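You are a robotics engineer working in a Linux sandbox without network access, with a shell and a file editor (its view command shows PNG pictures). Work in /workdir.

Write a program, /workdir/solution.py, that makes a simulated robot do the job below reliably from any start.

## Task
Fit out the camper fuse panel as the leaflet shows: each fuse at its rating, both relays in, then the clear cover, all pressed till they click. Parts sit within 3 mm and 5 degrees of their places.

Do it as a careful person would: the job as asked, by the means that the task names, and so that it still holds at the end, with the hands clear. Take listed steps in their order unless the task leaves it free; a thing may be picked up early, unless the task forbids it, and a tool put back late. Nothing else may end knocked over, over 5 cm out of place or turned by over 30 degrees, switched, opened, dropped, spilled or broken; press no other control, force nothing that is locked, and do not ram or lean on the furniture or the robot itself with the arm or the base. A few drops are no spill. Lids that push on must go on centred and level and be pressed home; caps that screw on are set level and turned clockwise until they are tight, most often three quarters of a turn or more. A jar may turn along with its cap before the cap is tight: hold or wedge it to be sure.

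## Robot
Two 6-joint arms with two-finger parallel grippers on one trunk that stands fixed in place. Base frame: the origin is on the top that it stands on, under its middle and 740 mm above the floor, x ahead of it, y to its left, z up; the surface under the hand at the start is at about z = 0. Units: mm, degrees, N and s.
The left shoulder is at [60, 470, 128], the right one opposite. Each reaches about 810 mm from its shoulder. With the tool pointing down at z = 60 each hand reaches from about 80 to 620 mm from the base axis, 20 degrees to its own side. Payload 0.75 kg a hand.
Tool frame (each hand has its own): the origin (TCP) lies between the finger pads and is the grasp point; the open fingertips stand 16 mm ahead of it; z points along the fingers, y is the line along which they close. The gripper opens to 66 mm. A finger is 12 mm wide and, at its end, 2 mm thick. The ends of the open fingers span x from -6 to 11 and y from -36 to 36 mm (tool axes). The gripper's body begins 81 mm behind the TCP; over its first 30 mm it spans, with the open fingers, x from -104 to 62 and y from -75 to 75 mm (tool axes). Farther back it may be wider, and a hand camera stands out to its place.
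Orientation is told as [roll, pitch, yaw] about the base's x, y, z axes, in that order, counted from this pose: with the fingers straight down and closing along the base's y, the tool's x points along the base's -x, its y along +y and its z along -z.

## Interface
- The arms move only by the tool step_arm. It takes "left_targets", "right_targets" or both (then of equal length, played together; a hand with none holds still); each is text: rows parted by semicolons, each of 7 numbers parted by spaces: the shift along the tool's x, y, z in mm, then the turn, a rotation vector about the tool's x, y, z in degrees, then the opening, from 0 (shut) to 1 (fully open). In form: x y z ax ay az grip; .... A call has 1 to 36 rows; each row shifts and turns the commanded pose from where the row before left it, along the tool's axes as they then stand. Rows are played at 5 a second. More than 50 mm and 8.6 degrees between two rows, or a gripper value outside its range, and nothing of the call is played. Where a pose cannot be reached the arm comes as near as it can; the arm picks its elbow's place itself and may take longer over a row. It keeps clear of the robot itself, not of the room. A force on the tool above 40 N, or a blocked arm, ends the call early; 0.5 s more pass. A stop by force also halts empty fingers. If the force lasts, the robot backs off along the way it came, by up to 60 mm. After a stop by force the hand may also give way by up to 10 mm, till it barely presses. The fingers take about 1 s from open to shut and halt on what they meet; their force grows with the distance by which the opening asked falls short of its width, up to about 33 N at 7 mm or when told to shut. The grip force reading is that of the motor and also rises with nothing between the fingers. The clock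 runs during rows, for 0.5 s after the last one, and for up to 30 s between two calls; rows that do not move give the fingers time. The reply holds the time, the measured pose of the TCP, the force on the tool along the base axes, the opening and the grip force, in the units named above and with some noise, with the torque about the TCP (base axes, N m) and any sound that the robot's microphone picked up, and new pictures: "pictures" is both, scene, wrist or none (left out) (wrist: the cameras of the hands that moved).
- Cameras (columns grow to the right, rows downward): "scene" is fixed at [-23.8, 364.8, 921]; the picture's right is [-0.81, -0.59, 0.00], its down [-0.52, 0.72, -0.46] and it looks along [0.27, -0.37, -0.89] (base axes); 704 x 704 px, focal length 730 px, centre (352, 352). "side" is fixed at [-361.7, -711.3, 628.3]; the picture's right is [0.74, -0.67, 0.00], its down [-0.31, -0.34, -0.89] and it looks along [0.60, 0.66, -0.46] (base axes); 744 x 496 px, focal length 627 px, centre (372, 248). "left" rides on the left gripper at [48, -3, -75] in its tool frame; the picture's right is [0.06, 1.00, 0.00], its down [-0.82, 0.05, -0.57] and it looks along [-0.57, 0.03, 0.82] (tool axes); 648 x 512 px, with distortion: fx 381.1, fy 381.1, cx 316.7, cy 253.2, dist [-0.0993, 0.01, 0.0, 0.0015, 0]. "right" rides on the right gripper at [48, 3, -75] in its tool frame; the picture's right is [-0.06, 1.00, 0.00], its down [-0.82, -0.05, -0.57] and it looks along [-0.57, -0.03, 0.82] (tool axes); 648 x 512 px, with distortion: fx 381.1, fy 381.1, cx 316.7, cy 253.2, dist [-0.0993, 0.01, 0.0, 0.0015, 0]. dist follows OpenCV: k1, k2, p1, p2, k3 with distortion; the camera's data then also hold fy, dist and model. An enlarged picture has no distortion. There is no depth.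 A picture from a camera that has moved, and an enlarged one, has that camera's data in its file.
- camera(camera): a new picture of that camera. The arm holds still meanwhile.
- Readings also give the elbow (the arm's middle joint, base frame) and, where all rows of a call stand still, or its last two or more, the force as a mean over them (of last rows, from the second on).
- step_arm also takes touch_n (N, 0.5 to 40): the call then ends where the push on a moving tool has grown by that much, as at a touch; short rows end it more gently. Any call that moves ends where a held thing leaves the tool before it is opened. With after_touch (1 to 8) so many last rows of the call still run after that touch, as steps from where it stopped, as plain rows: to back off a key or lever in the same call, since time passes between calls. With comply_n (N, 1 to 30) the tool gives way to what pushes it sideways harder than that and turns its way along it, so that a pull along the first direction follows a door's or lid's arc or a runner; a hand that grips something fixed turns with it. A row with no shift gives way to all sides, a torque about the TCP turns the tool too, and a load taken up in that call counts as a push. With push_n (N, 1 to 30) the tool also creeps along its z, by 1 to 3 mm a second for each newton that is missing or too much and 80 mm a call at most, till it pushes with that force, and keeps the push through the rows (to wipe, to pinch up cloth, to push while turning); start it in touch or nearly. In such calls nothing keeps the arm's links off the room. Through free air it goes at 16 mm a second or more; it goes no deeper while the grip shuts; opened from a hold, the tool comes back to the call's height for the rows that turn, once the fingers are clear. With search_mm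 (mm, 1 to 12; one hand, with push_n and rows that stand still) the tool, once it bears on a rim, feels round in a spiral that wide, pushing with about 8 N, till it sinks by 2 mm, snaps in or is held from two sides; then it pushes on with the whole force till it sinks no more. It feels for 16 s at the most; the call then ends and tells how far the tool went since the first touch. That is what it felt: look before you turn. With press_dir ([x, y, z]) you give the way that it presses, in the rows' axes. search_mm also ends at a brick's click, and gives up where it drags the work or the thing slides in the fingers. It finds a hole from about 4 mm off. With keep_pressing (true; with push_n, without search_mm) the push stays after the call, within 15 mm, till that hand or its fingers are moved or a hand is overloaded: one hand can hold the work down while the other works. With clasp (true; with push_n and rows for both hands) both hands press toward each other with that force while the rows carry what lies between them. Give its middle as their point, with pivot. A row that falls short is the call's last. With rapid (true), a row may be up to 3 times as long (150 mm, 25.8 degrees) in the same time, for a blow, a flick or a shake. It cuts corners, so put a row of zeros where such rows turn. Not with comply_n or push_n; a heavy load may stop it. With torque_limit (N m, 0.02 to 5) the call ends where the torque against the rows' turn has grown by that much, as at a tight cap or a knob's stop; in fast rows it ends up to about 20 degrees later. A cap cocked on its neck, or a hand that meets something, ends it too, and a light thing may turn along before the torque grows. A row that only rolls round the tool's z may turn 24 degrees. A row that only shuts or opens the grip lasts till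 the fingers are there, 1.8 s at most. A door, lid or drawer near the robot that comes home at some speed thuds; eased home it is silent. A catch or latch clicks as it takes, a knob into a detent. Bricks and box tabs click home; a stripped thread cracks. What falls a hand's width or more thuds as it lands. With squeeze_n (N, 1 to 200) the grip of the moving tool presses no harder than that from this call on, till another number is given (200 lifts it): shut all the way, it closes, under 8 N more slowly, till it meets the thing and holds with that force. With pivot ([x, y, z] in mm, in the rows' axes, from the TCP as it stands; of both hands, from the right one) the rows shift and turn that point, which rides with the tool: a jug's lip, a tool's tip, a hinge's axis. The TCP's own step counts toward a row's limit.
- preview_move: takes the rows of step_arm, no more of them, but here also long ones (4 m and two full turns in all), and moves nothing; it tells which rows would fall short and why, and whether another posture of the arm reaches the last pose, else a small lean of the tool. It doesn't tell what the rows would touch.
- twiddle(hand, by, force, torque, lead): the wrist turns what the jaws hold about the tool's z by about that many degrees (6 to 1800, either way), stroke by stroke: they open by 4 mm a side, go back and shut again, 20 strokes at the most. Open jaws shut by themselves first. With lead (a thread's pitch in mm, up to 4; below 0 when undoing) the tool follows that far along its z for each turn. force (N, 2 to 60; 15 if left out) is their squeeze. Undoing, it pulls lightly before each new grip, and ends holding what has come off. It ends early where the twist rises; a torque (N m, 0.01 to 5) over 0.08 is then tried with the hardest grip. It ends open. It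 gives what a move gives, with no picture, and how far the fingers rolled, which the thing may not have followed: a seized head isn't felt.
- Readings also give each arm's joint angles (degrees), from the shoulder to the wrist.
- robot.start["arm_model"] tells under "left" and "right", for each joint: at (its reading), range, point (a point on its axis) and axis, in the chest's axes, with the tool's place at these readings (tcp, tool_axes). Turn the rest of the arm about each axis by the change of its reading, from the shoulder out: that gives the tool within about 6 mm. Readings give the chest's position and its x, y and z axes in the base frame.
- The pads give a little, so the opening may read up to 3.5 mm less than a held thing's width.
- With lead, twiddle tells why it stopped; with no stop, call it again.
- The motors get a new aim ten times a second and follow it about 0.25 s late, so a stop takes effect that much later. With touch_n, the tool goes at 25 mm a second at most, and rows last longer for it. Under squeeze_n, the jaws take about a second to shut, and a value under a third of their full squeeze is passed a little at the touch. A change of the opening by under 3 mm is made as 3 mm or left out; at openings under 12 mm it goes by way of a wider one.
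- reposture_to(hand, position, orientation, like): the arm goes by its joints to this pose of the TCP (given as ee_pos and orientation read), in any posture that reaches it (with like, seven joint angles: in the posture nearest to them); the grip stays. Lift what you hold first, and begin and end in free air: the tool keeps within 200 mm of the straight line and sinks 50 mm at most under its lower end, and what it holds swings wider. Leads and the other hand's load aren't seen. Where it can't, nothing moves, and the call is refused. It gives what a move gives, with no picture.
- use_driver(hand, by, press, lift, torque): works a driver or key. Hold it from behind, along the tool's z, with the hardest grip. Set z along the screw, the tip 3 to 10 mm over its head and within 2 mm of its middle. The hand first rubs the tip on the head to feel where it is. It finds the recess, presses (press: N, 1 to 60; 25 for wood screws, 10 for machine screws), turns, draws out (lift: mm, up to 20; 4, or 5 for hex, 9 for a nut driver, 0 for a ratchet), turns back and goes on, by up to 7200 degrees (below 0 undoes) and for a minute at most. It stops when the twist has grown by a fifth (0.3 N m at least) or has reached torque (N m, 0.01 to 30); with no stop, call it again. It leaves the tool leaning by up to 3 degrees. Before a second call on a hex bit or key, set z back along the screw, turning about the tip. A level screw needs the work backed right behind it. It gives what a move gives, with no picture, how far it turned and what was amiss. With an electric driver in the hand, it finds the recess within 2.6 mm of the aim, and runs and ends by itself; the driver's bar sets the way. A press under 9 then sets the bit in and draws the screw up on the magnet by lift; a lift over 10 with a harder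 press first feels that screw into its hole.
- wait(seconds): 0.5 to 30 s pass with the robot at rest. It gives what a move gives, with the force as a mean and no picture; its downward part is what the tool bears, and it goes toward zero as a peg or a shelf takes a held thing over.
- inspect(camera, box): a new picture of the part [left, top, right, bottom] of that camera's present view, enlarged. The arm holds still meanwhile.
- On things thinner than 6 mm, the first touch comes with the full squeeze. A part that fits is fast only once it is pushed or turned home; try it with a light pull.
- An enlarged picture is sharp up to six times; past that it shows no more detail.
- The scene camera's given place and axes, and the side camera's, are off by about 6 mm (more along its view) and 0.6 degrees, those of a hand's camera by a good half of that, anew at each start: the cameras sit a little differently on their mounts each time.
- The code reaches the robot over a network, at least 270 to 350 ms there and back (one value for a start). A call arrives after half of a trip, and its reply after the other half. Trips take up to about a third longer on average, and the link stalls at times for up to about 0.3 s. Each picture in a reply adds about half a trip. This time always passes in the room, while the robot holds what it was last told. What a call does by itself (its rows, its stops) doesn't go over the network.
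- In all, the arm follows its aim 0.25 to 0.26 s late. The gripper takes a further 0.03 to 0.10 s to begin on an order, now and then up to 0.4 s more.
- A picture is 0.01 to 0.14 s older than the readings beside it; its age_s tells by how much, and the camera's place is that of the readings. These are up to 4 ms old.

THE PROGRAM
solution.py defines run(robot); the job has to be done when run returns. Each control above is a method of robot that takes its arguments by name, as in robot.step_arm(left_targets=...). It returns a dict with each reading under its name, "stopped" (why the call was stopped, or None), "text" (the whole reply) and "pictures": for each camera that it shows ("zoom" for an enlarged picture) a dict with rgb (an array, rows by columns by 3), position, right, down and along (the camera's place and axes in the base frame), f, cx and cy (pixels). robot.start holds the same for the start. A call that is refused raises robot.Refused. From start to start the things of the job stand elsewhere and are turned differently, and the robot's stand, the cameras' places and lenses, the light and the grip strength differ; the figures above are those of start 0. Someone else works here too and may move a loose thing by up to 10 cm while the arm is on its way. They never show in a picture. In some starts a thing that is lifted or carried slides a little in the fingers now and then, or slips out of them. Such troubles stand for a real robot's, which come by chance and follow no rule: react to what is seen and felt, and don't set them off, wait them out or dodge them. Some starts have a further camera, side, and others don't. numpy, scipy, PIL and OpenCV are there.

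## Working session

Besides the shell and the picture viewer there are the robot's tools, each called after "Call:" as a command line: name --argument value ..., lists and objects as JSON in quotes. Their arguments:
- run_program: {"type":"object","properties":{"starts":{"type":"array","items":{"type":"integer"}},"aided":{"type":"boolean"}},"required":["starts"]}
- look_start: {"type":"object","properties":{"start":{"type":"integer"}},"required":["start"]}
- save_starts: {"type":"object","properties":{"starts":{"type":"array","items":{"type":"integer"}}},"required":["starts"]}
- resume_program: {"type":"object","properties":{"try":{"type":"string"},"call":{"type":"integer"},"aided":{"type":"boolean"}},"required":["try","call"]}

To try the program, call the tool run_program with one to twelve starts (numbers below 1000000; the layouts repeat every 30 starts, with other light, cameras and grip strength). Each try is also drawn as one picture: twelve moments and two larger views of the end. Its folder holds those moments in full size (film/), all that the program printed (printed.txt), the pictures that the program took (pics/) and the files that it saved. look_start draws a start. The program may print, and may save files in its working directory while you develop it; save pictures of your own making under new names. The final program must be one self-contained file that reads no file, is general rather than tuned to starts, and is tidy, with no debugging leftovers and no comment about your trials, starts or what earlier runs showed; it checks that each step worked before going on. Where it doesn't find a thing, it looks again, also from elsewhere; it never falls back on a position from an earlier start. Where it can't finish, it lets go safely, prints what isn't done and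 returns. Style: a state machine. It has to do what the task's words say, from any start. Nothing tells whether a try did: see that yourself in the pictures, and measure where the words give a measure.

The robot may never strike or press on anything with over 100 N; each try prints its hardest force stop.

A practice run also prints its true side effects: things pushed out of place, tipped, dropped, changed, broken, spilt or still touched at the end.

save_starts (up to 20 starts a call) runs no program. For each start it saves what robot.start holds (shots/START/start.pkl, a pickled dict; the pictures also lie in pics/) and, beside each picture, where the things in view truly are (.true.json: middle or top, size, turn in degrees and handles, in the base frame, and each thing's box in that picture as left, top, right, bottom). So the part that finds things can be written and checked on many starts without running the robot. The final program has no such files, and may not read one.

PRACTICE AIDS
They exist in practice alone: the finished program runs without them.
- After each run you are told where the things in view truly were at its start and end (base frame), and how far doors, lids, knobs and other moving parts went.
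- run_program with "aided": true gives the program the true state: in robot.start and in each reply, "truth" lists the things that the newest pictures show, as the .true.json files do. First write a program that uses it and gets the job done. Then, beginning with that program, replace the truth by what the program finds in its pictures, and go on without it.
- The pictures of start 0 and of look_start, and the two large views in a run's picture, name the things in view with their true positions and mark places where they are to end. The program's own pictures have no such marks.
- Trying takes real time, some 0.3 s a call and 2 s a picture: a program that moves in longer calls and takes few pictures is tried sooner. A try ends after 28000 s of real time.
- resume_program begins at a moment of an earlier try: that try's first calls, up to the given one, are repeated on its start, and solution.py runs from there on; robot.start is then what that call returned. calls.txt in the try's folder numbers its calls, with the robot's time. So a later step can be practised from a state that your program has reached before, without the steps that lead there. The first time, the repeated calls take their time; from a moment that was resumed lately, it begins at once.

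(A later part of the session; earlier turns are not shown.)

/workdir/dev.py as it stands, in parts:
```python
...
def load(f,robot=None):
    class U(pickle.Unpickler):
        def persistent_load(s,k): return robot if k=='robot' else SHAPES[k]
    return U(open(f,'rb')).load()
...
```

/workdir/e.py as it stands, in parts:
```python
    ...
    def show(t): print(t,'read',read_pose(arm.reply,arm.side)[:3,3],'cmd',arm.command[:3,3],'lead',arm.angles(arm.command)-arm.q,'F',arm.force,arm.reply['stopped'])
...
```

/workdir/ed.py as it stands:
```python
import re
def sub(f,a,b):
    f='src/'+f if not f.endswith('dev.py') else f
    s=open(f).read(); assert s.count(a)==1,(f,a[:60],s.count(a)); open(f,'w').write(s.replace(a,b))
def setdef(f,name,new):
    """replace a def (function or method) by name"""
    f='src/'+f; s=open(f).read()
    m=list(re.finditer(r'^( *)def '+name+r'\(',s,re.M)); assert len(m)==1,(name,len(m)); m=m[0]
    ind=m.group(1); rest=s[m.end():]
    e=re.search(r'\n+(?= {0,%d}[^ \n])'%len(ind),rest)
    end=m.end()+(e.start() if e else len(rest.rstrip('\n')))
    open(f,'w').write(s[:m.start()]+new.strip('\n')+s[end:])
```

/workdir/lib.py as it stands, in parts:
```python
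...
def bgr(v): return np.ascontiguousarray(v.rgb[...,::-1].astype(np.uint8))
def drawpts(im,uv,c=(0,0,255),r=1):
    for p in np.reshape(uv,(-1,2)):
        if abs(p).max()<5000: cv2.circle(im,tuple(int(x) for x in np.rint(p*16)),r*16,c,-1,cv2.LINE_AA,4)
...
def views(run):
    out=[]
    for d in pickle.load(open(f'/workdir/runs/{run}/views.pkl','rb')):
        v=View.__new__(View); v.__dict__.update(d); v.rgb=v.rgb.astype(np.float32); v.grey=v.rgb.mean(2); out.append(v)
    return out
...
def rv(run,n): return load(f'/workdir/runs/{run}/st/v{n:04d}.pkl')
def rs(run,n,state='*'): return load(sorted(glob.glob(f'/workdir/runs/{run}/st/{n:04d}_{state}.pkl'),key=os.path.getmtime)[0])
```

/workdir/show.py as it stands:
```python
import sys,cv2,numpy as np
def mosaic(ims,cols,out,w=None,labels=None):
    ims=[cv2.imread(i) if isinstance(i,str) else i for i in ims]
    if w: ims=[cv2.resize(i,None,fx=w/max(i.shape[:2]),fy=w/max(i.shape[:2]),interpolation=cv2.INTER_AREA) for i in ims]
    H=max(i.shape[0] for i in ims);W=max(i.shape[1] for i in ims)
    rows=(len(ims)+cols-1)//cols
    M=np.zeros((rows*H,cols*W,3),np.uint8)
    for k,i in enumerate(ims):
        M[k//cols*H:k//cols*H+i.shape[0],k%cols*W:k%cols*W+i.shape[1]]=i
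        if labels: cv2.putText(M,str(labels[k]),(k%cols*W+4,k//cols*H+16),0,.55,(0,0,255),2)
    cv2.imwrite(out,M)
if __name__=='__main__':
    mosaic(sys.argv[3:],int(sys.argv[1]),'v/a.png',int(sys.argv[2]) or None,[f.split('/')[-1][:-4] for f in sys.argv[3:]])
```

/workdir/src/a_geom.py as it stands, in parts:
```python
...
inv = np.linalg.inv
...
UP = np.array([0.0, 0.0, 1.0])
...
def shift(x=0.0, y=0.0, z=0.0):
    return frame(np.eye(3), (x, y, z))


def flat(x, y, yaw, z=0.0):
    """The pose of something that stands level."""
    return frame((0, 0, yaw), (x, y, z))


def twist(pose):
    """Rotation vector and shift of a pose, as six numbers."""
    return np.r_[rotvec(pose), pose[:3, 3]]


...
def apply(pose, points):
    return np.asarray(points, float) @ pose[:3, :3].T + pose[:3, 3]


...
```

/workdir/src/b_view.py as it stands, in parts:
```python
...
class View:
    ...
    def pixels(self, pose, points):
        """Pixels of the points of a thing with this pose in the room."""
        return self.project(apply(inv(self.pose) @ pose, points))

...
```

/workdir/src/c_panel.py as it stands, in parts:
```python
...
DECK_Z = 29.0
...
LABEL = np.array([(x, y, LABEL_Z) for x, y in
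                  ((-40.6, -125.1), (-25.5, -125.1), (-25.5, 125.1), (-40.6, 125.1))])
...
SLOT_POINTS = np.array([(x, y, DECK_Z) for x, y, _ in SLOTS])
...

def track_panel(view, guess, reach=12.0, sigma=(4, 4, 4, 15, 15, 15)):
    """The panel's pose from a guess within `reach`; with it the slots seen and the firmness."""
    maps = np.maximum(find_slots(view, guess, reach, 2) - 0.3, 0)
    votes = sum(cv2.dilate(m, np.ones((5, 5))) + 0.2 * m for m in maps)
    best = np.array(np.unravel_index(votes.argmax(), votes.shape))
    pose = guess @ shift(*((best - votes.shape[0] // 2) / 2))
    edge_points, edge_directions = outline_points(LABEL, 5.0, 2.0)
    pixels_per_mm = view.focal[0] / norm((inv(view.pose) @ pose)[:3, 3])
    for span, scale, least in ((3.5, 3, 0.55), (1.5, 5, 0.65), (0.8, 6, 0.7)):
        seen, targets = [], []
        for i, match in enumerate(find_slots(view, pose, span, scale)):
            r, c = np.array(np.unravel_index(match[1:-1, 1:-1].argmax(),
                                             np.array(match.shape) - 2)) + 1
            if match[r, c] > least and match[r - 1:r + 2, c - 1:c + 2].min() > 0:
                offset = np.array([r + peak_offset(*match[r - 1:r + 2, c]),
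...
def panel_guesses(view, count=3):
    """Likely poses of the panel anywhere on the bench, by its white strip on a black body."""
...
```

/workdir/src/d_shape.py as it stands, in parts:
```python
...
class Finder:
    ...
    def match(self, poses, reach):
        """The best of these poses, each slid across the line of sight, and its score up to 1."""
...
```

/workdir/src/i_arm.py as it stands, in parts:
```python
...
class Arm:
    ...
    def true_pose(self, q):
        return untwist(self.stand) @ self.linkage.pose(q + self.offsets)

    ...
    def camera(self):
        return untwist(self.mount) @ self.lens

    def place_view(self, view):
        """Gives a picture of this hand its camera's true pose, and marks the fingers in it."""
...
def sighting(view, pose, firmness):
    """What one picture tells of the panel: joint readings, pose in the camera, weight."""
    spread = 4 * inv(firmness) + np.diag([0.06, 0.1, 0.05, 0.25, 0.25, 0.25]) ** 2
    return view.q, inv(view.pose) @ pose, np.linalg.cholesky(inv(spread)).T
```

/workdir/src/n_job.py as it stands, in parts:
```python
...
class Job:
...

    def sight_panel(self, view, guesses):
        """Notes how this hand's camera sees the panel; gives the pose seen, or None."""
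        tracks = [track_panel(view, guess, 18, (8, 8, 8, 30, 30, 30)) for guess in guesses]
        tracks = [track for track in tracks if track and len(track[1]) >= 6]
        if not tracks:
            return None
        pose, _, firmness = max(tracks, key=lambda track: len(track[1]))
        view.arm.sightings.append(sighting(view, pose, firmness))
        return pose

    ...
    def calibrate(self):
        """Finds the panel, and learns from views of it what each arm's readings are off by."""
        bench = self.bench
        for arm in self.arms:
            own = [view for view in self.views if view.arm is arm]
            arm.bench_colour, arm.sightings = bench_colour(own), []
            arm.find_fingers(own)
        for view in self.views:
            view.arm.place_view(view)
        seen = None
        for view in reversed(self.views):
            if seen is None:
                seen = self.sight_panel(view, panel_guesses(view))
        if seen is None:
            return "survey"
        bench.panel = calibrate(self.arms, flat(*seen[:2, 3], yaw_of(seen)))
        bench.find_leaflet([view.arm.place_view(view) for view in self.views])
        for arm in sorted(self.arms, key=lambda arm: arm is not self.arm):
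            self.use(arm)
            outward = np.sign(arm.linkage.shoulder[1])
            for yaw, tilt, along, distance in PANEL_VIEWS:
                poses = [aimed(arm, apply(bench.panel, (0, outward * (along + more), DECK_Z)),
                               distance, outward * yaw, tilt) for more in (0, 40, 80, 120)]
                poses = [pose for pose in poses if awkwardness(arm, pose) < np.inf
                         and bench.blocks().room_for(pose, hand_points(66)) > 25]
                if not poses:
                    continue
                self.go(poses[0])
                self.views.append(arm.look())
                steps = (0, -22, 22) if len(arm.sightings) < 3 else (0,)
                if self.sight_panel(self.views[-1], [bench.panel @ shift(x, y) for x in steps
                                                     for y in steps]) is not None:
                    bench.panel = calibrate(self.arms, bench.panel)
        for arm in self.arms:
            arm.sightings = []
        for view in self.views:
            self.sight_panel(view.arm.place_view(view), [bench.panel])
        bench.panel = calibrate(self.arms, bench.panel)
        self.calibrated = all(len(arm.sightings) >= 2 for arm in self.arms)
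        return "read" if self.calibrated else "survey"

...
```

View /workdir/v/a.png

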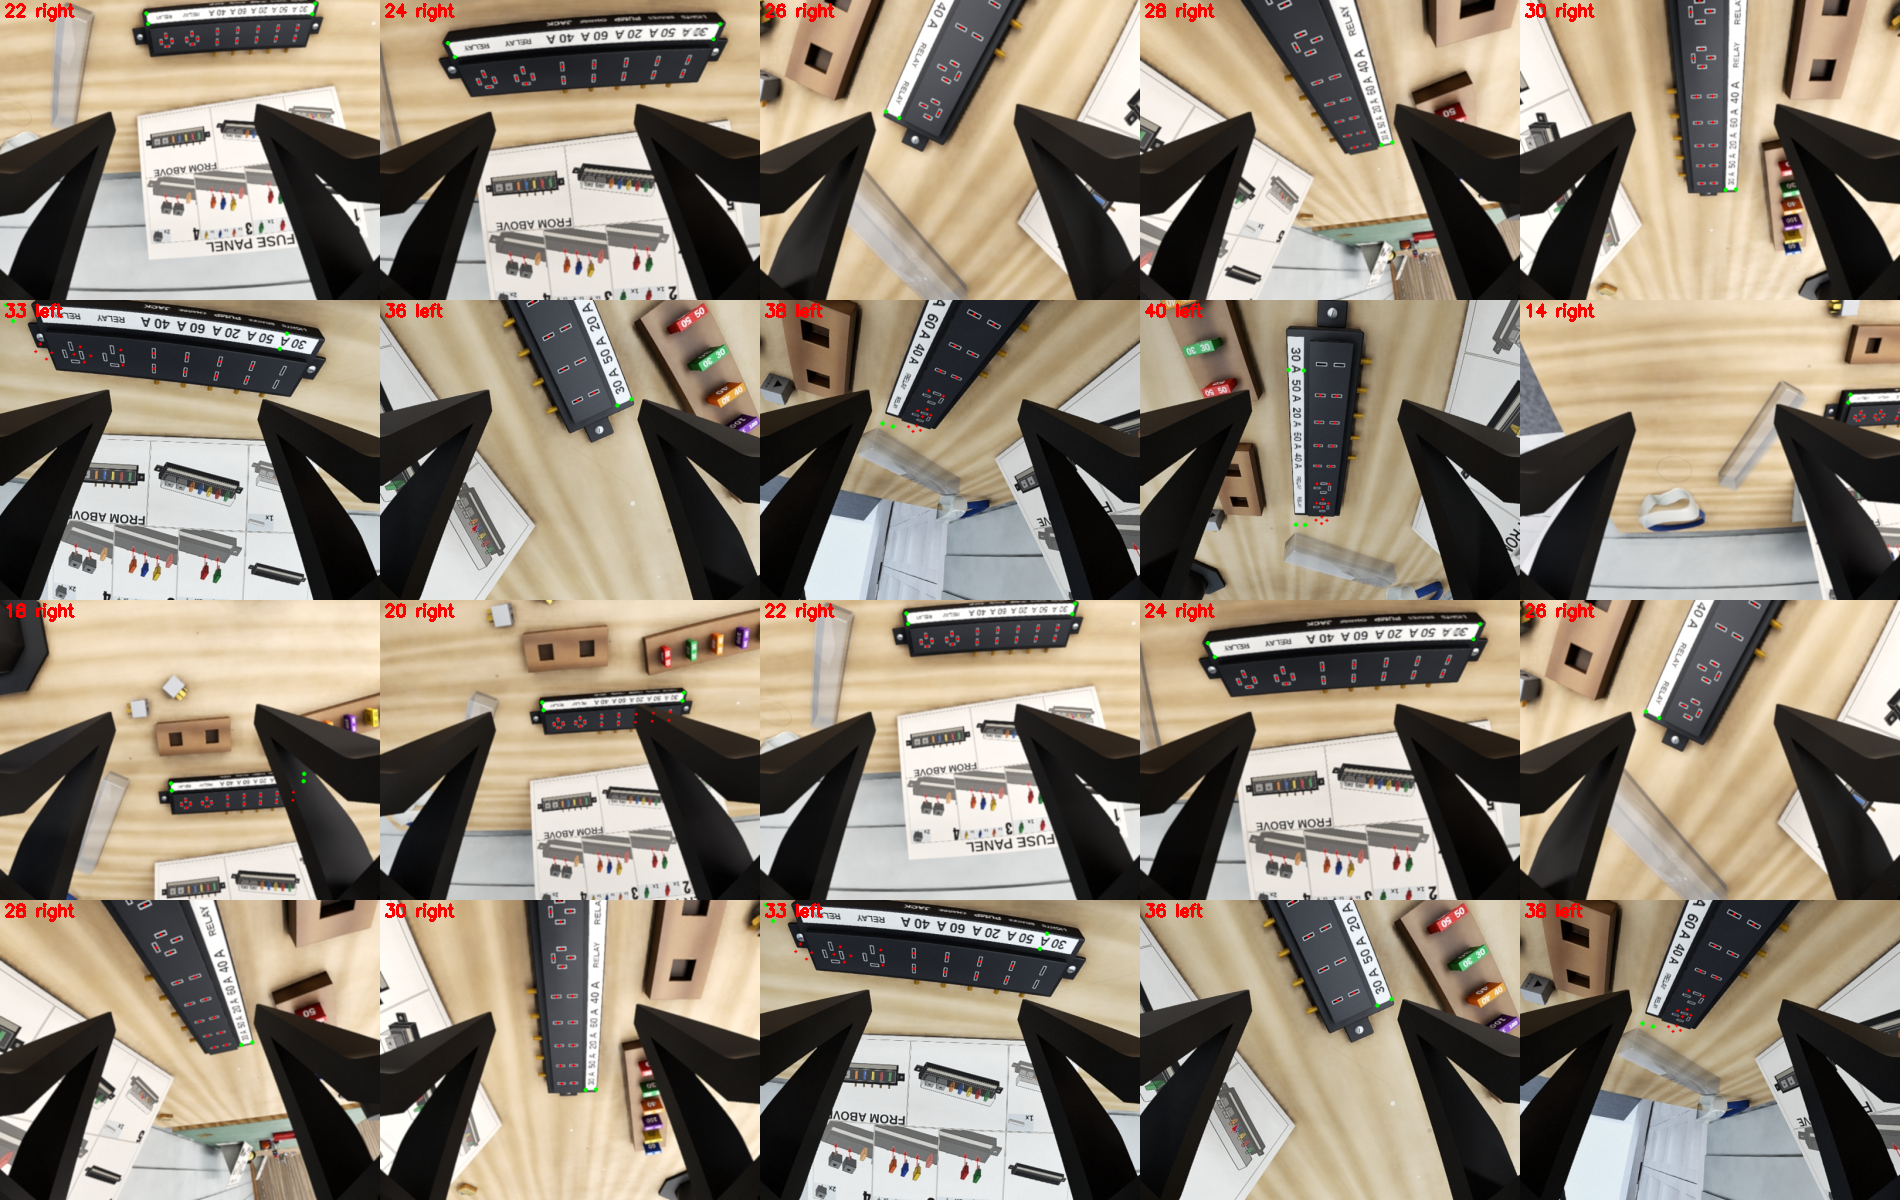

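```bash
cd /workdir; cat > t47.py <<'EOF'
from lib import *
r='040_start21'
job,_=rs(r,22,'calibrate'); j2,_=rs(r,40,'read')
v=rv(r,33); P=flat(402,-52.5,0)
sp=solve_pose
def solve_pose(*a):
    p,e,f=sp(*a); print('   n',len(e),'med',np.median(abs(e)),twist(p)); return p,e,f
fs=find_slots
def find_slots(view,pose,reach,scale):
    m=fs(view,pose,reach,scale); print('  slots',reach,m.max((1,2)),[ (np.array(np.unravel_index(x.argmax(),x.shape))-len(x)//2)/scale for x in m][::3]); return m
for g in (P,P@shift(0,22),P@shift(0,-22)):
    t=track_panel(v,g,18,(8,8,8,30,30,30)); print(t and t[1])
w=t[0]
t=track_panel(v,w@shift(y=31),5,(8,8,8,30,30,30)); print(t and t[1])
print(v.arm.offsets,v.arm.mount)
EOF
python t47.py
```

```text
None
None
NoneTraceback (most recent call last):
  File "/workdir/t47.py", line 13, in <module>
    w=t[0]
      ~^^^
TypeError: 'NoneType' object is not subscriptable
```

```bash
cd /workdir; cat > t47.py <<'EOF'
from lib import *
import lib
r='040_start21'
v=rv(r,33); P=flat(402,-52.5,0)
sp=solve_pose
def solve_pose(*a):
    p,e,f=sp(*a); print('   n',len(e),'med',np.median(abs(e)),twist(p)); return p,e,f
fs=find_slots
def find_slots(view,pose,reach,scale):
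    m=fs(view,pose,reach,scale); print('  slots',reach,twist(pose),m.max((1,2))); print('       ',[ ((np.array(np.unravel_index(x.argmax(),x.shape))-len(x)//2)/scale).round(1).tolist() for x in m]); return m
lib.solve_pose=solve_pose; lib.find_slots=find_slots
for g in (P,P@shift(0,22),P@shift(0,-22)):
    t=track_panel(v,g,18,(8,8,8,30,30,30)); print(t and t[1])
print(v.arm.offsets,v.arm.mount)
im=bgr(v); drawpts(im,v.pixels(P,SLOT_POINTS),r=2); drawpts(im,v.pixels(P,LABEL),(0,255,0),3); cv2.imwrite('v/a.png',im)
EOF
python t47.py
```

```text
  slots 18 [  0.    0.    0.  402.  -52.5   0. ] [0.92 0.91 0.87 0.91 0.91 0.92 0.88 0.91 0.9  0.91 0.93 0.93 0.94 0.9  0.94 0.92 0.92 0.86]
        [[8.5, 12.0], [-8.5, 12.0], [6.5, 10.5], [6.5, 10.0], [4.0, 10.0], [-12.5, 10.0], [2.0, 9.5], [2.0, 9.0], [0.0, 10.0], [-17.0, 10.0], [-11.5, 2.5], [-3.5, 11.0], [5.5, 2.5], [-3.0, 10.5], [-5.0, 12.0], [-6.0, 13.0], [2.5, 4.5], [-5.5, 12.0]]
  slots 3.5 [  0.    0.    0.  397.5 -41.    0. ] [0.18 0.85 0.3  0.52 0.35 0.42 0.5  0.51 0.69 0.65 0.92 0.93 0.91 0.91 0.92 0.93 0.92 0.89]
        [[3.3, 0.7], [-3.3, 0.3], [3.3, -0.7], [-3.3, -1.0], [3.3, -1.3], [-3.3, -1.7], [3.3, -1.7], [3.3, -2.3], [3.3, -1.7], [3.3, -2.0], [2.3, -1.3], [1.0, -0.7], [1.7, -0.7], [1.7, -1.3], [-0.3, 0.3], [-1.7, 1.3], [-0.7, 1.3], [-1.3, 0.7]]
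   n 60 med 1.224235686385179 [  3.01  -6.31   1.14 400.52 -40.8    1.84]
  slots 1.5 [  3.01  -6.31   1.14 400.52 -40.8    1.84] [0.   0.21 0.21 0.3  0.38 0.28 0.41 0.49 0.51 0.58 0.9  0.93 0.85 0.91 0.93 0.92 0.93 0.93]
        [[-1.4, -1.4], [-1.4, 0.8], [1.4, -1.0], [-1.4, -1.4], [1.4, -0.6], [-0.2, -1.4], [1.4, -0.4], [1.4, -1.4], [1.4, -0.2], [1.4, -0.8], [1.4, -0.2], [0.8, 0.0], [1.4, 0.2], [0.6, -0.2], [-0.4, 0.2], [-1.2, 0.2], [-0.2, 0.2], [-1.4, 0.2]]
   n 61 med 1.1205301994559966 [  3.16  -7.12   1.06 400.48 -40.36   2.86]
  slots 0.8 [  3.16  -7.12   1.06 400.48 -40.36   2.86] [0.   0.   0.   0.16 0.18 0.21 0.37 0.   0.49 0.41 0.71 0.91 0.6  0.91 0.92 0.85 0.92 0.39]
        [[-0.7, -0.7], [-0.7, -0.7], [-0.7, -0.7], [0.7, -0.5], [0.7, -0.7], [-0.5, 0.3], [0.7, -0.7], [-0.7, -0.7], [0.7, -0.3], [-0.3, -0.7], [0.7, -0.3], [0.7, 0.0], [0.7, 0.0], [0.5, -0.3], [-0.3, 0.2], [-0.7, 0.3], [-0.2, 0.2], [-0.7, 0.3]]
   n 57 med 1.0600007960440614 [  3.41  -6.12   1.11 400.22 -40.57   2.33]
None
  slots 18 [  0.    0.    0.  402.  -30.5   0. ] [0.92 0.91 0.87 0.91 0.91 0.92 0.88 0.91 0.9  0.91 0.89 0.93 0.91 0.9  0.94 0.92 0.92 0.86]
        [[8.5, -10.0], [-8.5, -10.0], [6.5, -11.5], [6.5, -12.0], [4.0, -12.0], [-12.5, -12.0], [2.0, -12.5], [2.0, -13.0], [0.0, -12.0], [-17.0, -12.0], [-2.5, -11.5], [-3.5, -11.0], [-2.5, -11.0], [-3.0, -11.5], [-5.0, -10.0], [-6.0, -9.0], [2.5, -17.5], [-5.5, -10.0]]
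  slots 3.5 [  0.    0.    0.  397.5 -41.    0. ] [0.18 0.85 0.3  0.52 0.35 0.42 0.5  0.51 0.69 0.65 0.92 0.93 0.91 0.91 0.92 0.93 0.92 0.89]
        [[3.3, 0.7], [-3.3, 0.3], [3.3, -0.7], [-3.3, -1.0], [3.3, -1.3], [-3.3, -1.7], [3.3, -1.7], [3.3, -2.3], [3.3, -1.7], [3.3, -2.0], [2.3, -1.3], [1.0, -0.7], [1.7, -0.7], [1.7, -1.3], [-0.3, 0.3], [-1.7, 1.3], [-0.7, 1.3], [-1.3, 0.7]]
   n 60 med 1.2248171655986408 [  3.01  -6.31   1.14 400.52 -40.8    1.84]
  slots 1.5 [  3.01  -6.31   1.14 400.52 -40.8    1.84] [0.   0.21 0.21 0.3  0.38 0.28 0.41 0.49 0.51 0.58 0.9  0.93 0.85 0.91 0.93 0.92 0.93 0.93]
        [[-1.4, -1.4], [-1.4, 0.6], [1.4, -1.0], [-1.4, -1.4], [1.4, -0.6], [-0.2, -1.4], [1.4, -0.4], [1.4, -1.4], [1.4, -0.2], [1.4, -0.8], [1.4, -0.2], [0.8, 0.0], [1.4, 0.2], [0.6, -0.2], [-0.4, 0.2], [-1.2, 0.2], [-0.2, 0.2], [-1.4, 0.2]]
   n 61 med 1.1248294191522104 [  3.16  -7.12   1.06 400.47 -40.36   2.87]
  slots 0.8 [  3.16  -7.12   1.06 400.47 -40.36   2.87] [0.   0.   0.   0.16 0.18 0.21 0.37 0.   0.49 0.41 0.71 0.91 0.6  0.91 0.92 0.85 0.92 0.38]
        [[-0.7, -0.7], [-0.7, -0.7], [-0.7, -0.7], [0.7, -0.5], [0.7, -0.7], [-0.5, 0.3], [0.7, -0.7], [-0.7, -0.7], [0.7, -0.3], [-0.3, -0.7], [0.7, -0.3], [0.7, 0.0], [0.7, 0.0], [0.5, -0.3], [-0.3, 0.2], [-0.7, 0.3], [-0.2, 0.2], [-0.7, 0.3]]
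   n 57 med 1.0366331900950678 [  3.41  -6.13   1.12 400.21 -40.56   2.34]
None
  slots 18 [  0.    0.    0.  402.  -74.5   0. ] [0.87 0.91 0.91 0.91 0.88 0.91 0.9  0.91 0.77 0.77 0.94 0.92 0.92 0.86 0.92 0.44 0.43 0.36]
        [[6.5, 1.5], [6.5, 1.0], [4.0, 1.0], [-12.5, 1.0], [2.0, 0.5], [2.0, 0.0], [0.0, 1.0], [-17.0, 1.0], [6.0, -14.5], [-11.0, -14.5], [-5.0, -6.0], [-6.0, -5.0], [2.5, -13.5], [-5.5, -6.0], [-6.0, 18.0], [-7.0, 17.0], [2.0, 8.5], [8.0, 16.5]]
  slots 3.5 [  0.    0.    0.  407.  -73.5   0. ] [0.93 0.93 0.92 0.96 0.94 0.91 0.55 0.57 0.77 0.   0.   0.31 0.94 0.   0.37 0.   0.24 0.  ]
        [[1.3, 0.7], [1.7, 0.0], [-1.0, 0.0], [-0.7, -0.7], [-3.0, -0.3], [-3.0, -1.0], [-3.3, 0.0], [-3.3, -0.7], [2.3, 0.7], [-3.3, -3.3], [-3.3, -3.3], [-0.7, -0.7], [-1.0, 1.3], [-3.3, -3.3], [-0.3, -1.3], [-3.3, -3.3], [-3.3, 3.3], [-3.3, -3.3]]
   n 47 med 1.2120836214284054 [  1.17   1.98   0.39 406.71 -72.99  -2.36]
  slots 1.5 [  1.17   1.98   0.39 406.71 -72.99  -2.36] [0.9  0.8  0.9  0.93 0.6  0.82 0.51 0.54 0.58 0.   0.   0.28 0.93 0.   0.   0.   0.   0.28]
        [[1.4, 0.8], [1.4, 0.4], [-0.8, 0.2], [0.0, -0.4], [-1.4, -0.2], [-1.4, -0.8], [-1.4, -0.2], [-1.4, -1.0], [1.4, 0.0], [-1.4, -1.4], [-1.4, -1.4], [1.2, 1.4], [0.0, -0.2], [-1.4, -1.4], [-1.4, -1.4], [-1.4, -1.4], [-1.4, -1.4], [-1.4, 1.2]]
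   n 42 med 1.1352380149277508 [  1.37   1.7    0.32 406.48 -73.    -2.  ]
  slots 0.8 [  1.37   1.7    0.32 406.48 -73.    -2.  ] [0.86 0.7  0.91 0.93 0.58 0.65 0.48 0.47 0.47 0.   0.   0.   0.93 0.   0.   0.   0.   0.  ]
        [[0.7, 0.7], [0.7, 0.2], [-0.7, 0.2], [-0.2, -0.3], [-0.7, 0.0], [-0.7, -0.7], [-0.7, 0.0], [-0.7, -0.7], [0.7, 0.3], [-0.7, -0.7], [-0.7, -0.7], [-0.7, -0.7], [0.3, 0.0], [-0.7, -0.7], [-0.7, -0.7], [-0.7, -0.7], [-0.7, -0.7], [-0.7, -0.7]]
   n 37 med 1.0700276152506036 [  0.71   1.68   0.01 406.46 -72.94  -1.81]
None
[0. 0. 0. 0. 0. 0.] [-0.02 -0.19 -0.19 -4.69 -0.07  0.59]
```

```bash
cd /workdir; cat > /tmp/e1.py <<'EOF'
from ed import *
sub('c_panel.py','''def track_panel(view, guess, reach=12.0, sigma=(4, 4, 4, 15, 15, 15)):
    """The panel's pose from a guess within `reach`; with it the slots seen and the firmness."""
    maps = np.maximum(find_slots(view, guess, reach, 2) - 0.3, 0)
    votes = sum(cv2.dilate(m, np.ones((5, 5))) + 0.2 * m for m in maps)
    best = np.array(np.unravel_index(votes.argmax(), votes.shape))
    pose = guess @ shift(*((best - votes.shape[0] // 2) / 2))
''','''def vote_panel(view, guess, reach):
    """The guess shifted, turned and drawn nearer or farther, so that most slots match."""
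    maps = np.maximum(find_slots(view, guess, reach, 2) - 0.3, 0)
    maps = [cv2.dilate(m, np.ones((5, 5))) + 0.2 * m for m in maps]
    steps = (np.arange(len(maps[0])) - len(maps[0]) // 2) / 2
    doubt = 0.015 * np.hypot(steps[:, None], steps)
    turns = min(7, int(reach / 5))
    best = (-np.inf,)
    for yaw, zoom in itertools.product(range(-turns, turns + 1), range(-turns, turns + 1, 2)):
        moved = apply(flat(0, 0, yaw), SLOT_POINTS) * (1 + zoom / 100) - SLOT_POINTS
        votes = sum(np.roll(m, np.rint(-2 * way[:2]).astype(int), (0, 1)) for m, way in zip(maps, moved))
        votes = votes - doubt - 0.03 * np.hypot(yaw, zoom)
        r, c = np.unravel_index(votes.argmax(), votes.shape)
        best = max(best, (votes[r, c], steps[r], steps[c], yaw, zoom))
    _, x, y, yaw, zoom = best
    pose = guess @ flat(x, y, yaw)
    return shift(*((view.pose[:3, 3] - apply(pose, DECK_Z * UP)) * zoom / (100 + zoom))) @ pose


def track_panel(view, guess, reach, sigma):
    """The panel's pose from a guess within `reach`; with it the slots seen and the firmness."""
    pose = vote_panel(view, guess, reach)
''')
setdef('n_job.py','sight_panel','''
    def sight_panel(self, view, guess, reach, least):
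        """Notes how this hand's camera sees the panel; gives its pose if `least` slots show."""
        track = track_panel(view, guess, reach, (8, 8, 8, 30, 30, 30))
        if track is None or len(track[1]) < least:
            return None
        view.arm.sightings.append(sighting(view, track[0], track[2]))
        return track[0]
''')
sub('n_job.py','''        seen = None
        for view in reversed(self.views):
            if seen is None:
                seen = self.sight_panel(view, panel_guesses(view))
        if seen is None:
''','''        tracks = (self.sight_panel(view, guess, 25, least) for least in (UNMISTAKABLE, 6)
                  for view in reversed(self.views) for guess in panel_guesses(view, 1))
        seen = next((pose for pose in tracks if pose is not None), None)
        if seen is None:
''')
sub('n_job.py','''                steps = (0, -22, 22) if len(arm.sightings) < 3 else (0,)
                if self.sight_panel(self.views[-1], [bench.panel @ shift(x, y) for x in steps
                                                     for y in steps]) is not None:
''','''                reach, least = (30, 6) if arm.sightings else (50, UNMISTAKABLE)
                if self.sight_panel(self.views[-1], bench.panel, reach, least) is not None:
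''')
sub('n_job.py','''            self.sight_panel(view.arm.place_view(view), [bench.panel])''','''            self.sight_panel(view.arm.place_view(view), bench.panel, 14, 6)''')
sub('n_job.py','AIMS = ','UNMISTAKABLE = 11  # more slots than match when the row is taken for its shifted self\nAIMS = ')
EOF
python /tmp/e1.py; cat > t46.py <<'EOF'
from lib import *
import lib
from multiprocessing import Pool
def one(r):
    fs=sorted(glob.glob(f'runs/{r}/st/0*_read.pkl')); 
    if not fs or not glob.glob(f'runs/{r}/st/0022_calibrate.pkl'): return ''
    job,_=rs(r,22,'calibrate'); j2,_=load(fs[0])
    extra=j2.views[len(job.views):]
    for v in extra: v.arm=job.arms[v.arm.side=='right']
    it=iter(extra); out=[r]
    Job.go=lambda s,t:None
    def look(s):
        v=next(it); assert v.arm is s; return s.place_view(v)
    Arm.look=look
    tp=TP
    def mytp(v,g,reach,sig):
        t=tp(v,g,reach,sig)
        out.append(f'{v.arm.side[0]}{v.n}:'+('-' if t is None else f'{len(t[1])}'+(f'({(inv(g)@t[0])[1,3]:.0f})' if reach>20 else ''))); return t
    lib.track_panel=mytp; t0=time.process_time()
    try: res=job.calibrate()
    except (StopIteration,AssertionError): return ' '.join(out)+' OUT OF STEP'
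    s=' '.join(out)+f' -> {res} {time.process_time()-t0:.0f}s {twist(job.bench.panel)[2:5]} was {twist(j2.bench.panel)[2:5]}'
    for a in job.arms: s+=f'\n       {a.side} {len(a.sightings)} {a.offsets} resid {abs(np.array([twist(inv(job.bench.panel)@a.true_pose(q)@a.camera@seen) for q,seen,w in a.sightings])).max(0)}'
    return s
TP=track_panel
runs=[os.path.basename(x) for a in sys.argv[1:] for x in sorted(glob.glob('runs/'+a+('' if '_' in a else '_*')))]
with Pool(4,maxtasksperchild=1) as p:
    for s in p.imap(one,runs): print(s)
EOF
nproc; python t46.py 040 036 033 | cut -c1-330
```

```text
2
040_start13 r22:18(-1) r24:18(-0) r26:10(-0) r28:12(0) r30:17(0) l33:18(-10) l35:8(-2) l37:16(-0) l39:18(-0) l5:13 l7:- l9:3 r12:8 r14:- r16:- r18:17 r20:12 r22:18 r24:18 r26:10 r28:12 r30:17 l33:18 l35:8 l37:16 l39:18 -> read 8s [ -0.28 392.49 -50.41] was [ -0.28 392.49 -50.41]
       left 5 [ 0.51  0.21  0.04 -0.75  1.43 -1.24] resid [0.12 0.62 0.04 0.29 0.26 0.34]
       right 8 [-0.31 -0.32  0.06  0.68  2.76 -3.64] resid [0.25 2.   0.22 1.14 0.32 0.56]
040_start17 r22:18(2) r24:18(-2) r26:10(1) r28:13(1) r30:17(0) l33:18(-1) l35:8(6) l37:16(-1) l39:18(0) l5:18 l7:4 l9:8 r12:- r14:4 r16:- r18:12 r20:10 r22:18 r24:18 r26:10 r28:13 r30:17 l33:18 l35:8 l37:16 l39:18 -> read 8s [  0.64 398.77   2.28] was [  0.64 398.77   2.28]
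       left 6 [-1.42 -0.31  0.5   2.38  0.9  -0.33] resid [0.13 0.79 0.06 0.65 0.31 0.39]
       right 7 [ 1.46  0.14 -0.06 -2.43 -1.65  1.5 ] resid [0.51 1.89 0.24 0.87 0.24 0.32]
040_start18 r22:18(-0) r24:18(1) r26:10(1) r28:14(-0) r30:17(0) l33:14(-3) l35:2(-2) l37:16(-1) l39:18(-0) l5:8 l7:5 l9:- r12:10 r14:- r16:- r18:18 r20:16 r22:18 r24:18 r26:10 r28:14 r30:17 l33:14 l35:2 l37:16 l39:18 -> read 7s [  0.19 398.83 -98.06] was [  0.19 398.83 -98.06]
       left 4 [ 0.68 -0.07  0.03 -1.97  0.54 -0.96] resid [0.05 0.46 0.02 0.26 0.28 0.27]
       right 8 [ 0.07 -0.11  0.17  0.36 -0.03 -2.51] resid [0.1  0.75 0.06 0.56 0.46 0.83]
040_start19 r22:18(-0) r24:18(4) r26:10(-1) r28:14(1) r30:17(1) l33:17(5) l35:8(-4) l37:16(0) l39:18(0) l5:- l7:13 l9:2 r12:- r14:7 r16:- r18:16 r20:12 r22:18 r24:18 r26:10 r28:14 r30:17 l33:17 l35:8 l37:16 l39:18 -> read 8s [ -0.81 347.29 -53.64] was [ -0.81 347.29 -53.64]
       left 5 [ 0.9   0.17 -0.25  0.42 -1.61  6.57] resid [0.1  0.58 0.04 0.39 0.14 0.35]
       right 8 [-1.48 -0.25  0.51  2.33  1.36 -1.81] resid [0.25 0.76 0.11 0.5  0.51 0.25]
040_start20 r22:18(1) r24:18(-3) r26:4(1) r29:14(-1) r31:17(0) l34:18(-16) l36:8(-2) l38:16(-1) l40:18(0) l5:16 l7:4 l9:6 r12:4 r14:4 r16:- r18:13 r20:10 r22:18 r24:18 r26:4 r29:14 r31:17 l34:18 l36:8 l38:16 l40:18 -> read 7s [3.65662381e-01 3.96151099e+02 3.00555564e+00] was [3.65631978e-01 3.96150494e+02 3.00519784e+00]
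       left 6 [-0.12553782 -0.11797729  0.32967779 -0.5011456   1.63011336  1.27204273] resid [1.04130552 0.73832423 0.57569258 0.46677193 0.85658047 0.39112895]
       right 6 [-0.27484946 -0.18703749 -0.13247126  2.35602983  0.53756411  1.85560116] resid [0.45582414 1.82203749 0.28277273 0.99003853 0.54331745 0.25010371]
040_start21 r22:18(2) r24:18(-3) r26:10(0) r28:12(0) r30:17(0) l33:18(14) l36:6(-0) l38:14(0) l40:18(-0) l5:14 l7:2 l9:4 r12:4 r14:7 r16:- r18:14 r20:12 r22:18 r24:18 r26:10 r28:12 r30:17 l33:18 l36:6 l38:14 l40:18 -> read 7s [-4.66675033e-02  4.02235616e+02 -5.17445861e+01] was [-2.77757536e-02  4.01934627e+02 -5.21594161e+01]
       left 5 [-0.19258212 -0.18879675 -0.11792932  1.23508074 -1.12324486  2.58945165] resid [0.3449224  0.81102513 0.03954044 0.57241699 0.21821255 0.93837832]
       right 8 [ 0.62240966 -0.05765558  0.23588857 -2.11714729 -1.22570903  1.68814963] resid [0.48602899 1.82544906 0.30368182 1.07810881 1.69072167 1.84177315]
036_start10 r22:- r20:12(-0) r24:18(3) r26:10(2) r28:12(-1) r30:17(0) l33:18(1) l35:8(-4) l37:16(0) l39:18(-0) l5:- l7:13 l9:6 r12:- r14:8 r16:- r18:12 r20:11 r22:- r24:18 r26:10 r28:12 r30:17 l33:18 l35:8 l37:16 l39:18 -> read 8s [-3.03676338e-01  3.50282873e+02 -1.32074184e+00] was [-3.04438229e-01  3.50290121e+02 -1.32469899e
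       left 6 [ 0.10432892  0.07828088 -0.34005292  1.01335135 -0.23205904  2.56393549] resid [0.19892489 0.70888687 0.07052415 0.35917554 0.39946237 1.113846  ]
       right 7 [-0.61142756 -0.00441951  0.15797659  1.23229615  0.42538178 -3.01662996] resid [0.53009159 3.16817095 0.18916858 1.32851719 0.51795264 0.59413097]
036_start11 r22:18(2) r24:17(1) r26:11(1) r28:13(-1) r30:17(0) l33:18(-9) l35:8(-4) l37:16(0) l39:18(-0) l5:10 l7:- l9:2 r12:8 r14:- r16:- r18:18 r20:16 r22:18 r24:17 r26:11 r28:13 r30:17 l33:18 l35:8 l37:16 l39:18 -> read 7s [  0.73020429 403.06900105 -43.70260522] was [  0.73028517 403.06963018 -43.70275729]
       left 5 [ 0.52851514  0.28726458 -0.09257427 -3.58760094  0.72514273  1.33779743] resid [0.32933226 0.50928028 0.17836425 0.58204209 0.58906809 1.06499385]
       right 8 [ 0.09240181  0.00790169  0.0144526   2.10480679 -2.53752138 -2.02928898] resid [0.20678547 1.57751203 0.119946   1.10071443 0.39581152 0.35634678]
036_start13 r22:18(-2) r24:18(-0) r26:10(-0) r28:12(0) r30:17(-0) l33:18(-11) l35:8(-1) l37:16(-0) l39:18(-0) l5:12 l7:- l9:3 r12:8 r14:- r16:- r18:17 r20:12 r22:18 r24:18 r26:10 r28:12 r30:17 l33:18 l35:8 l37:16 l39:18 -> read 7s [-2.30095773e-01  3.92192506e+02 -5.02339067e+01] was [-2.30063805e-01  3.92192508e+02 -5.02338879e
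       left 5 [ 0.51273253  0.21773235  0.04587907 -0.70320455  1.47965299 -1.18465645] resid [0.09159612 0.63845356 0.07315302 0.23656371 0.20129214 0.19251533]
       right 8 [-0.27322613 -0.26774895  0.05524704  0.68716125  2.74658984 -3.64065095] resid [0.30828178 1.68971616 0.18893067 0.83332589 0.14182052 0.44586075]
036_start14 r22:18(-0) r24:18(-6) r26:10(-2) r28:14(1) r30:17(0) l33:18(-14) l35:5(-1) l37:13(-1) l39:18(-0) l5:10 l7:- l9:5 r12:5 r14:5 r16:- r18:14 r20:11 r22:18 r24:18 r26:10 r28:14 r30:17 l33:18 l35:5 l37:13 l39:18 -> read 7s [ 3.88930667e-01  3.93670498e+02 -4.74528500e+01] was [ 3.89067883e-01  3.93670289e+02 -4.74521442e+
       left 4 [ 0.97071649 -0.04152334 -0.23230037 -2.80875364  2.12556745 -0.36400609] resid [0.13847135 0.80021005 0.05655183 0.29402831 0.29938743 0.31786477]
       right 7 [-0.15719775 -0.17659014  0.09851717  1.55516076  0.7843349   5.66391944] resid [0.20229948 0.9008692  0.09123246 0.64350388 0.09153413 0.63605614]
036_start16 r22:18(1) r24:18(-1) r26:10(0) r28:13(0) r30:17(0) l33:18(-7) l35:8(-0) l37:16(-0) l39:18(-0) l5:11 l7:- l9:2 r12:6 r14:3 r16:- r18:16 r20:12 r22:18 r24:18 r26:10 r28:13 r30:17 l33:18 l35:8 l37:16 l39:18 -> read 7s [  0.46961855 397.46852597 -47.28570115] was [  0.46962159 397.46835538 -47.2853511 ]
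       left 5 [ 0.20892337  0.1591947  -0.10223483 -1.33364834  1.53032634  0.63557711] resid [0.21534879 0.54321875 0.03838756 0.28059941 0.22901561 0.5486087 ]
       right 8 [ 0.57684735  0.29892754 -0.18790369  0.08944878 -0.28216445  0.32814793] resid [0.14892633 1.4717361  0.07798195 0.74592042 0.31915791 0.77426999]
036_start2 r22:18(-1) r24:18(4) r26:10(-1) r28:13(-0) r30:17(0) l33:18(6) l35:7(-7) l37:16(-1) l39:18(-1) l5:- l7:14 l9:3 r12:8 r14:11 r16:- r18:14 r20:12 r22:18 r24:18 r26:10 r28:13 r30:17 l33:18 l35:7 l37:16 l39:18 -> read 7s [ -0.64895294 346.33525926 -50.57065422] was [ -0.64885985 346.33558015 -50.5701993 ]
       left 5 [ 1.45497926  0.42943469 -0.04778857 -2.51723316 -1.37842411 -0.39278007] resid [0.30826437 0.31701117 0.11114373 0.17062524 0.3074861  0.358016  ]
       right 9 [-1.35684753  0.10956145 -0.10298879  2.61687068  2.34061827 -1.16385262] resid [0.58182067 3.32973186 0.18412817 1.56867497 1.16758075 0.97378967]
036_start5 r22:- r20:18(-1) r24:18(-0) r26:10(0) r28:13(-1) r30:17(0) l33:16(15) l35:2(-4) l37:16(-1) l39:18(-0) l5:- l7:10 l9:- r12:- r14:11 r16:- r18:18 r20:18 r22:- r24:18 r26:10 r28:13 r30:17 l33:16 l35:2 l37:16 l39:18 -> read 8s [  -0.46538222  350.14559752 -152.78458058] was [  -0.46543     350.14499822 -152.78599855]
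       left 4 [ 0.70923486 -0.36009186  0.06552344  0.0385544  -2.01139081  1.75342667] resid [0.24898715 0.71911169 0.08283933 0.5672004  0.7656733  0.93587975]
       right 7 [-0.38902397 -0.2176665   0.0014965  -0.05325682  0.8741231  -0.81667691] resid [0.3765038  1.45359918 0.1533898  0.60877801 0.8817478  1.41477359]
036_start8 r22:18(-2) r24:18(-1) r26:10(0) r28:14(1) r30:17(-1) l33:12(21) l35:15(-4) l5:6 l7:2 l9:- r12:11 r14:- r16:2 r18:18 r20:18 r22:18 r24:18 r26:10 r28:14 r30:17 l33:12 l35:15 -> read 6s [  -0.62503528  397.53759375 -155.54905463] was [  -0.62500318  397.53738885 -155.5487818 ]
       left 3 [ 1.59421283  0.19584046  0.32623628 -2.48230662 -2.45782491  0.85229222] resid [0.80910073 0.22926378 0.28831983 0.41254466 1.77538372 0.97518959]
       right 8 [ 0.31465286  0.18604714 -0.1744957  -2.90182665  2.03785039 -4.28125946] resid [0.31178241 0.5833674  0.05895994 0.33978979 0.2063228  0.47631212]
033_start10 r22:18(0) r24:18(1) r26:10(1) r28:14(-0) r30:17(-0) l33:18(1) l35:8(-3) l37:16(1) l39:18(-0) l5:- l7:13 l9:6 r12:- r14:7 r16:- r18:12 r20:11 r22:18 r24:18 r26:10 r28:14 r30:17 l33:18 l35:8 l37:16 l39:18 -> read 7s [-3.22636946e-01  3.50243343e+02 -1.50632060e+00] was [-3.22671477e-01  3.50243321e+02 -1.50655407e+00]
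       left 6 [ 0.10729793  0.13927782 -0.4122231   1.03448904 -0.20706127  2.55574079] resid [0.1938372  0.62903878 0.09343482 0.34758145 0.19322341 0.49593936]
       right 8 [-0.63095127 -0.01506639  0.14149126  1.21981603  0.47029639 -3.02394851] resid [0.43922625 3.16341706 0.11413527 1.29396797 1.65295667 1.39315208]
033_start11 r22:18(1) r24:18(2) r26:10(1) r28:13(-1) r30:17(0) l33:18(-8) l35:5(-4) l37:16(-2) l39:18(-0) l5:10 l7:- l9:2 r12:8 r14:- r16:- r18:18 r20:15 r22:18 r24:18 r26:10 r28:13 r30:17 l33:18 l35:5 l37:16 l39:18 -> read 7s [  0.82295437 402.28628199 -43.30383147] was [  0.82260297 402.2872489  -43.30468232]
       left 4 [ 0.58357019  0.25048059 -0.02032867 -3.55392378  0.77809184  1.48113781] resid [0.32503546 0.52661305 0.1656934  0.5633896  0.57776086 0.87663352]
       right 8 [ 0.2127678   0.02784393 -0.01459024  2.06632844 -2.50438938 -2.00478468] resid [0.25137286 1.27744739 0.13660654 0.5902216  0.35148116 0.36669785]
033_start12 r22:18(-1) r24:18(-1) r26:10(-0) r28:14(1) r30:17(1) l33:18(12) l35:8(-4) l37:13(-0) l39:18(0) l5:14 l7:4 l9:5 r12:- r14:- r16:- r18:14 r20:11 r22:18 r24:18 r26:10 r28:14 r30:17 l33:18 l35:8 l37:13 l39:18 -> read 8s [ -0.76233581 398.43847497 -52.9641486 ] was [ -0.76235131 398.43885553 -52.96454148]
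       left 5 [ 1.37583113  0.35321715 -0.13264596 -1.28828913 -2.39091777  1.20253262] resid [0.64228698 0.66191964 0.21930236 0.52023772 1.41034575 1.8540704 ]
       right 7 [-0.97595999  0.32319028  0.10705619  1.18883697  1.31093267  1.5410241 ] resid [0.18656325 0.47093337 0.10091501 0.29181169 0.42225565 0.38948327]
033_start4 r22:- r20:16(0) r24:18(-4) r26:4(1) r29:13(0) r31:17(0) l34:18(5) l36:15(0) l38:18(-1) l5:- l7:10 l9:- r12:- r14:9 r16:- r18:18 r20:16 r22:- r24:18 r26:4 r29:13 r31:17 l34:18 l36:15 l38:18 -> read 8s [ 1.75955834e-01  3.47421716e+02 -1.00142108e+02] was [ 1.75592452e-01  3.47424499e+02 -1.00143748e+02]
       left 4 [ 1.09851629  0.27222316 -0.11565618 -2.70654734  0.04613068 -0.63341416] resid [0.1464909  0.69794318 0.08616431 0.1875307  0.71084686 0.8684756 ]
       right 6 [ 0.721875   -0.15270574 -0.21331358 -1.54707277  0.64561288  0.56344288] resid [0.29757455 1.47828822 0.14296105 0.71965    1.03214646 1.26477219]
033_start5 r22:- r20:18(1) r24:18(-0) r26:10(0) r28:13(-1) r30:17(0) l33:16(15) l35:2(-4) l37:16(-1) l39:18(-0) l5:- l7:10 l9:- r12:- r14:9 r16:- r18:18 r20:18 r22:- r24:18 r26:10 r28:13 r30:17 l33:16 l35:2 l37:16 l39:18 -> read 8s [  -0.47071056  349.99964493 -152.93894461] was [  -0.47062942  350.00001057 -152.93893116]
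       left 4 [ 0.77406545 -0.38628003  0.1059753   0.00724218 -2.11106019  1.80180794] resid [0.24621938 0.85546398 0.07620656 0.67594702 0.7340291  0.92841182]
       right 7 [-0.36644645 -0.17511264 -0.00739882 -0.05221607  0.86625195 -0.79789302] resid [0.48905586 1.90415293 0.12227741 0.94777213 1.33717752 1.97995823]
033_start6 r22:- r20:16(1) r24:18(2) r26:10(1) r28:14(-1) r30:17(0) l33:18(10) l35:6(-2) l37:16(1) l39:18(-1) l5:- l7:13 l9:- r12:- r14:11 r16:- r18:18 r20:16 r22:- r24:18 r26:10 r28:14 r30:17 l33:18 l35:6 l37:16 l39:18 -> read 8s [ 2.36622909e-02  3.56421331e+02 -9.95833506e+01] was [ 2.35868191e-02  3.56421474e+02 -9.95832815e
       left 5 [ 0.39816132  0.13872947 -0.31540075 -1.13096309 -1.51565429 -3.41776088] resid [0.16856163 0.53288227 0.07675442 0.23644177 0.69377    0.90900313]
       right 7 [-0.3181008   0.07755062 -0.3719907   0.85873348 -0.94626724 -0.86414553] resid [0.08007333 0.80264888 0.03963975 0.57214004 0.56554448 0.90136951]
033_start7 r22:18(2) r24:18(-3) r26:10(0) r28:13(1) r30:17(0) l33:14(-7) l35:3(1) l37:16(0) l39:18(0) l5:10 l7:- l9:2 r12:10 r14:5 r16:- r18:18 r20:16 r22:18 r24:18 r26:10 r28:13 r30:17 l33:14 l35:3 l37:16 l39:18 -> read 7s [ 2.27749058e-01  3.99485355e+02 -9.89031252e+01] was [ 2.27724758e-01  3.99485421e+02 -9.89033705e+01]
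       left 4 [-0.75669777 -0.1685177   0.12836919  1.71636865  0.71989203 -1.48584114] resid [0.07689221 0.63279875 0.02211647 0.24732242 0.20345295 0.23139369]
       right 8 [ 0.00421069 -0.35280575  0.35111958  0.81812095 -0.84770295  2.32134878] resid [0.15559478 1.73593988 0.03900405 1.05368233 0.3788901  0.63073261]
033_start8 r22:18(-2) r24:18(-1) r26:10(0) r28:14(1) r30:17(-0) l33:12(21) l35:15(-3) l5:6 l7:3 l9:- r12:11 r14:- r16:2 r18:18 r20:18 r22:18 r24:18 r26:10 r28:14 r30:17 l33:12 l35:15 -> read 6s [  -0.61779738  397.6327113  -155.53045256] was [  -0.61768398  397.63199182 -155.5296135 ]
       left 3 [ 1.5744962   0.22747825  0.26295677 -2.4958641  -2.43636664  0.83332158] resid [0.43960943 0.18159713 0.19081802 0.31831562 0.773398   0.21625877]
       right 8 [ 0.29600169  0.18679046 -0.17882032 -2.88362933  2.03238834 -4.3066592 ] resid [0.25538151 0.66116291 0.06962066 0.52652258 0.22859599 0.58421308]
```

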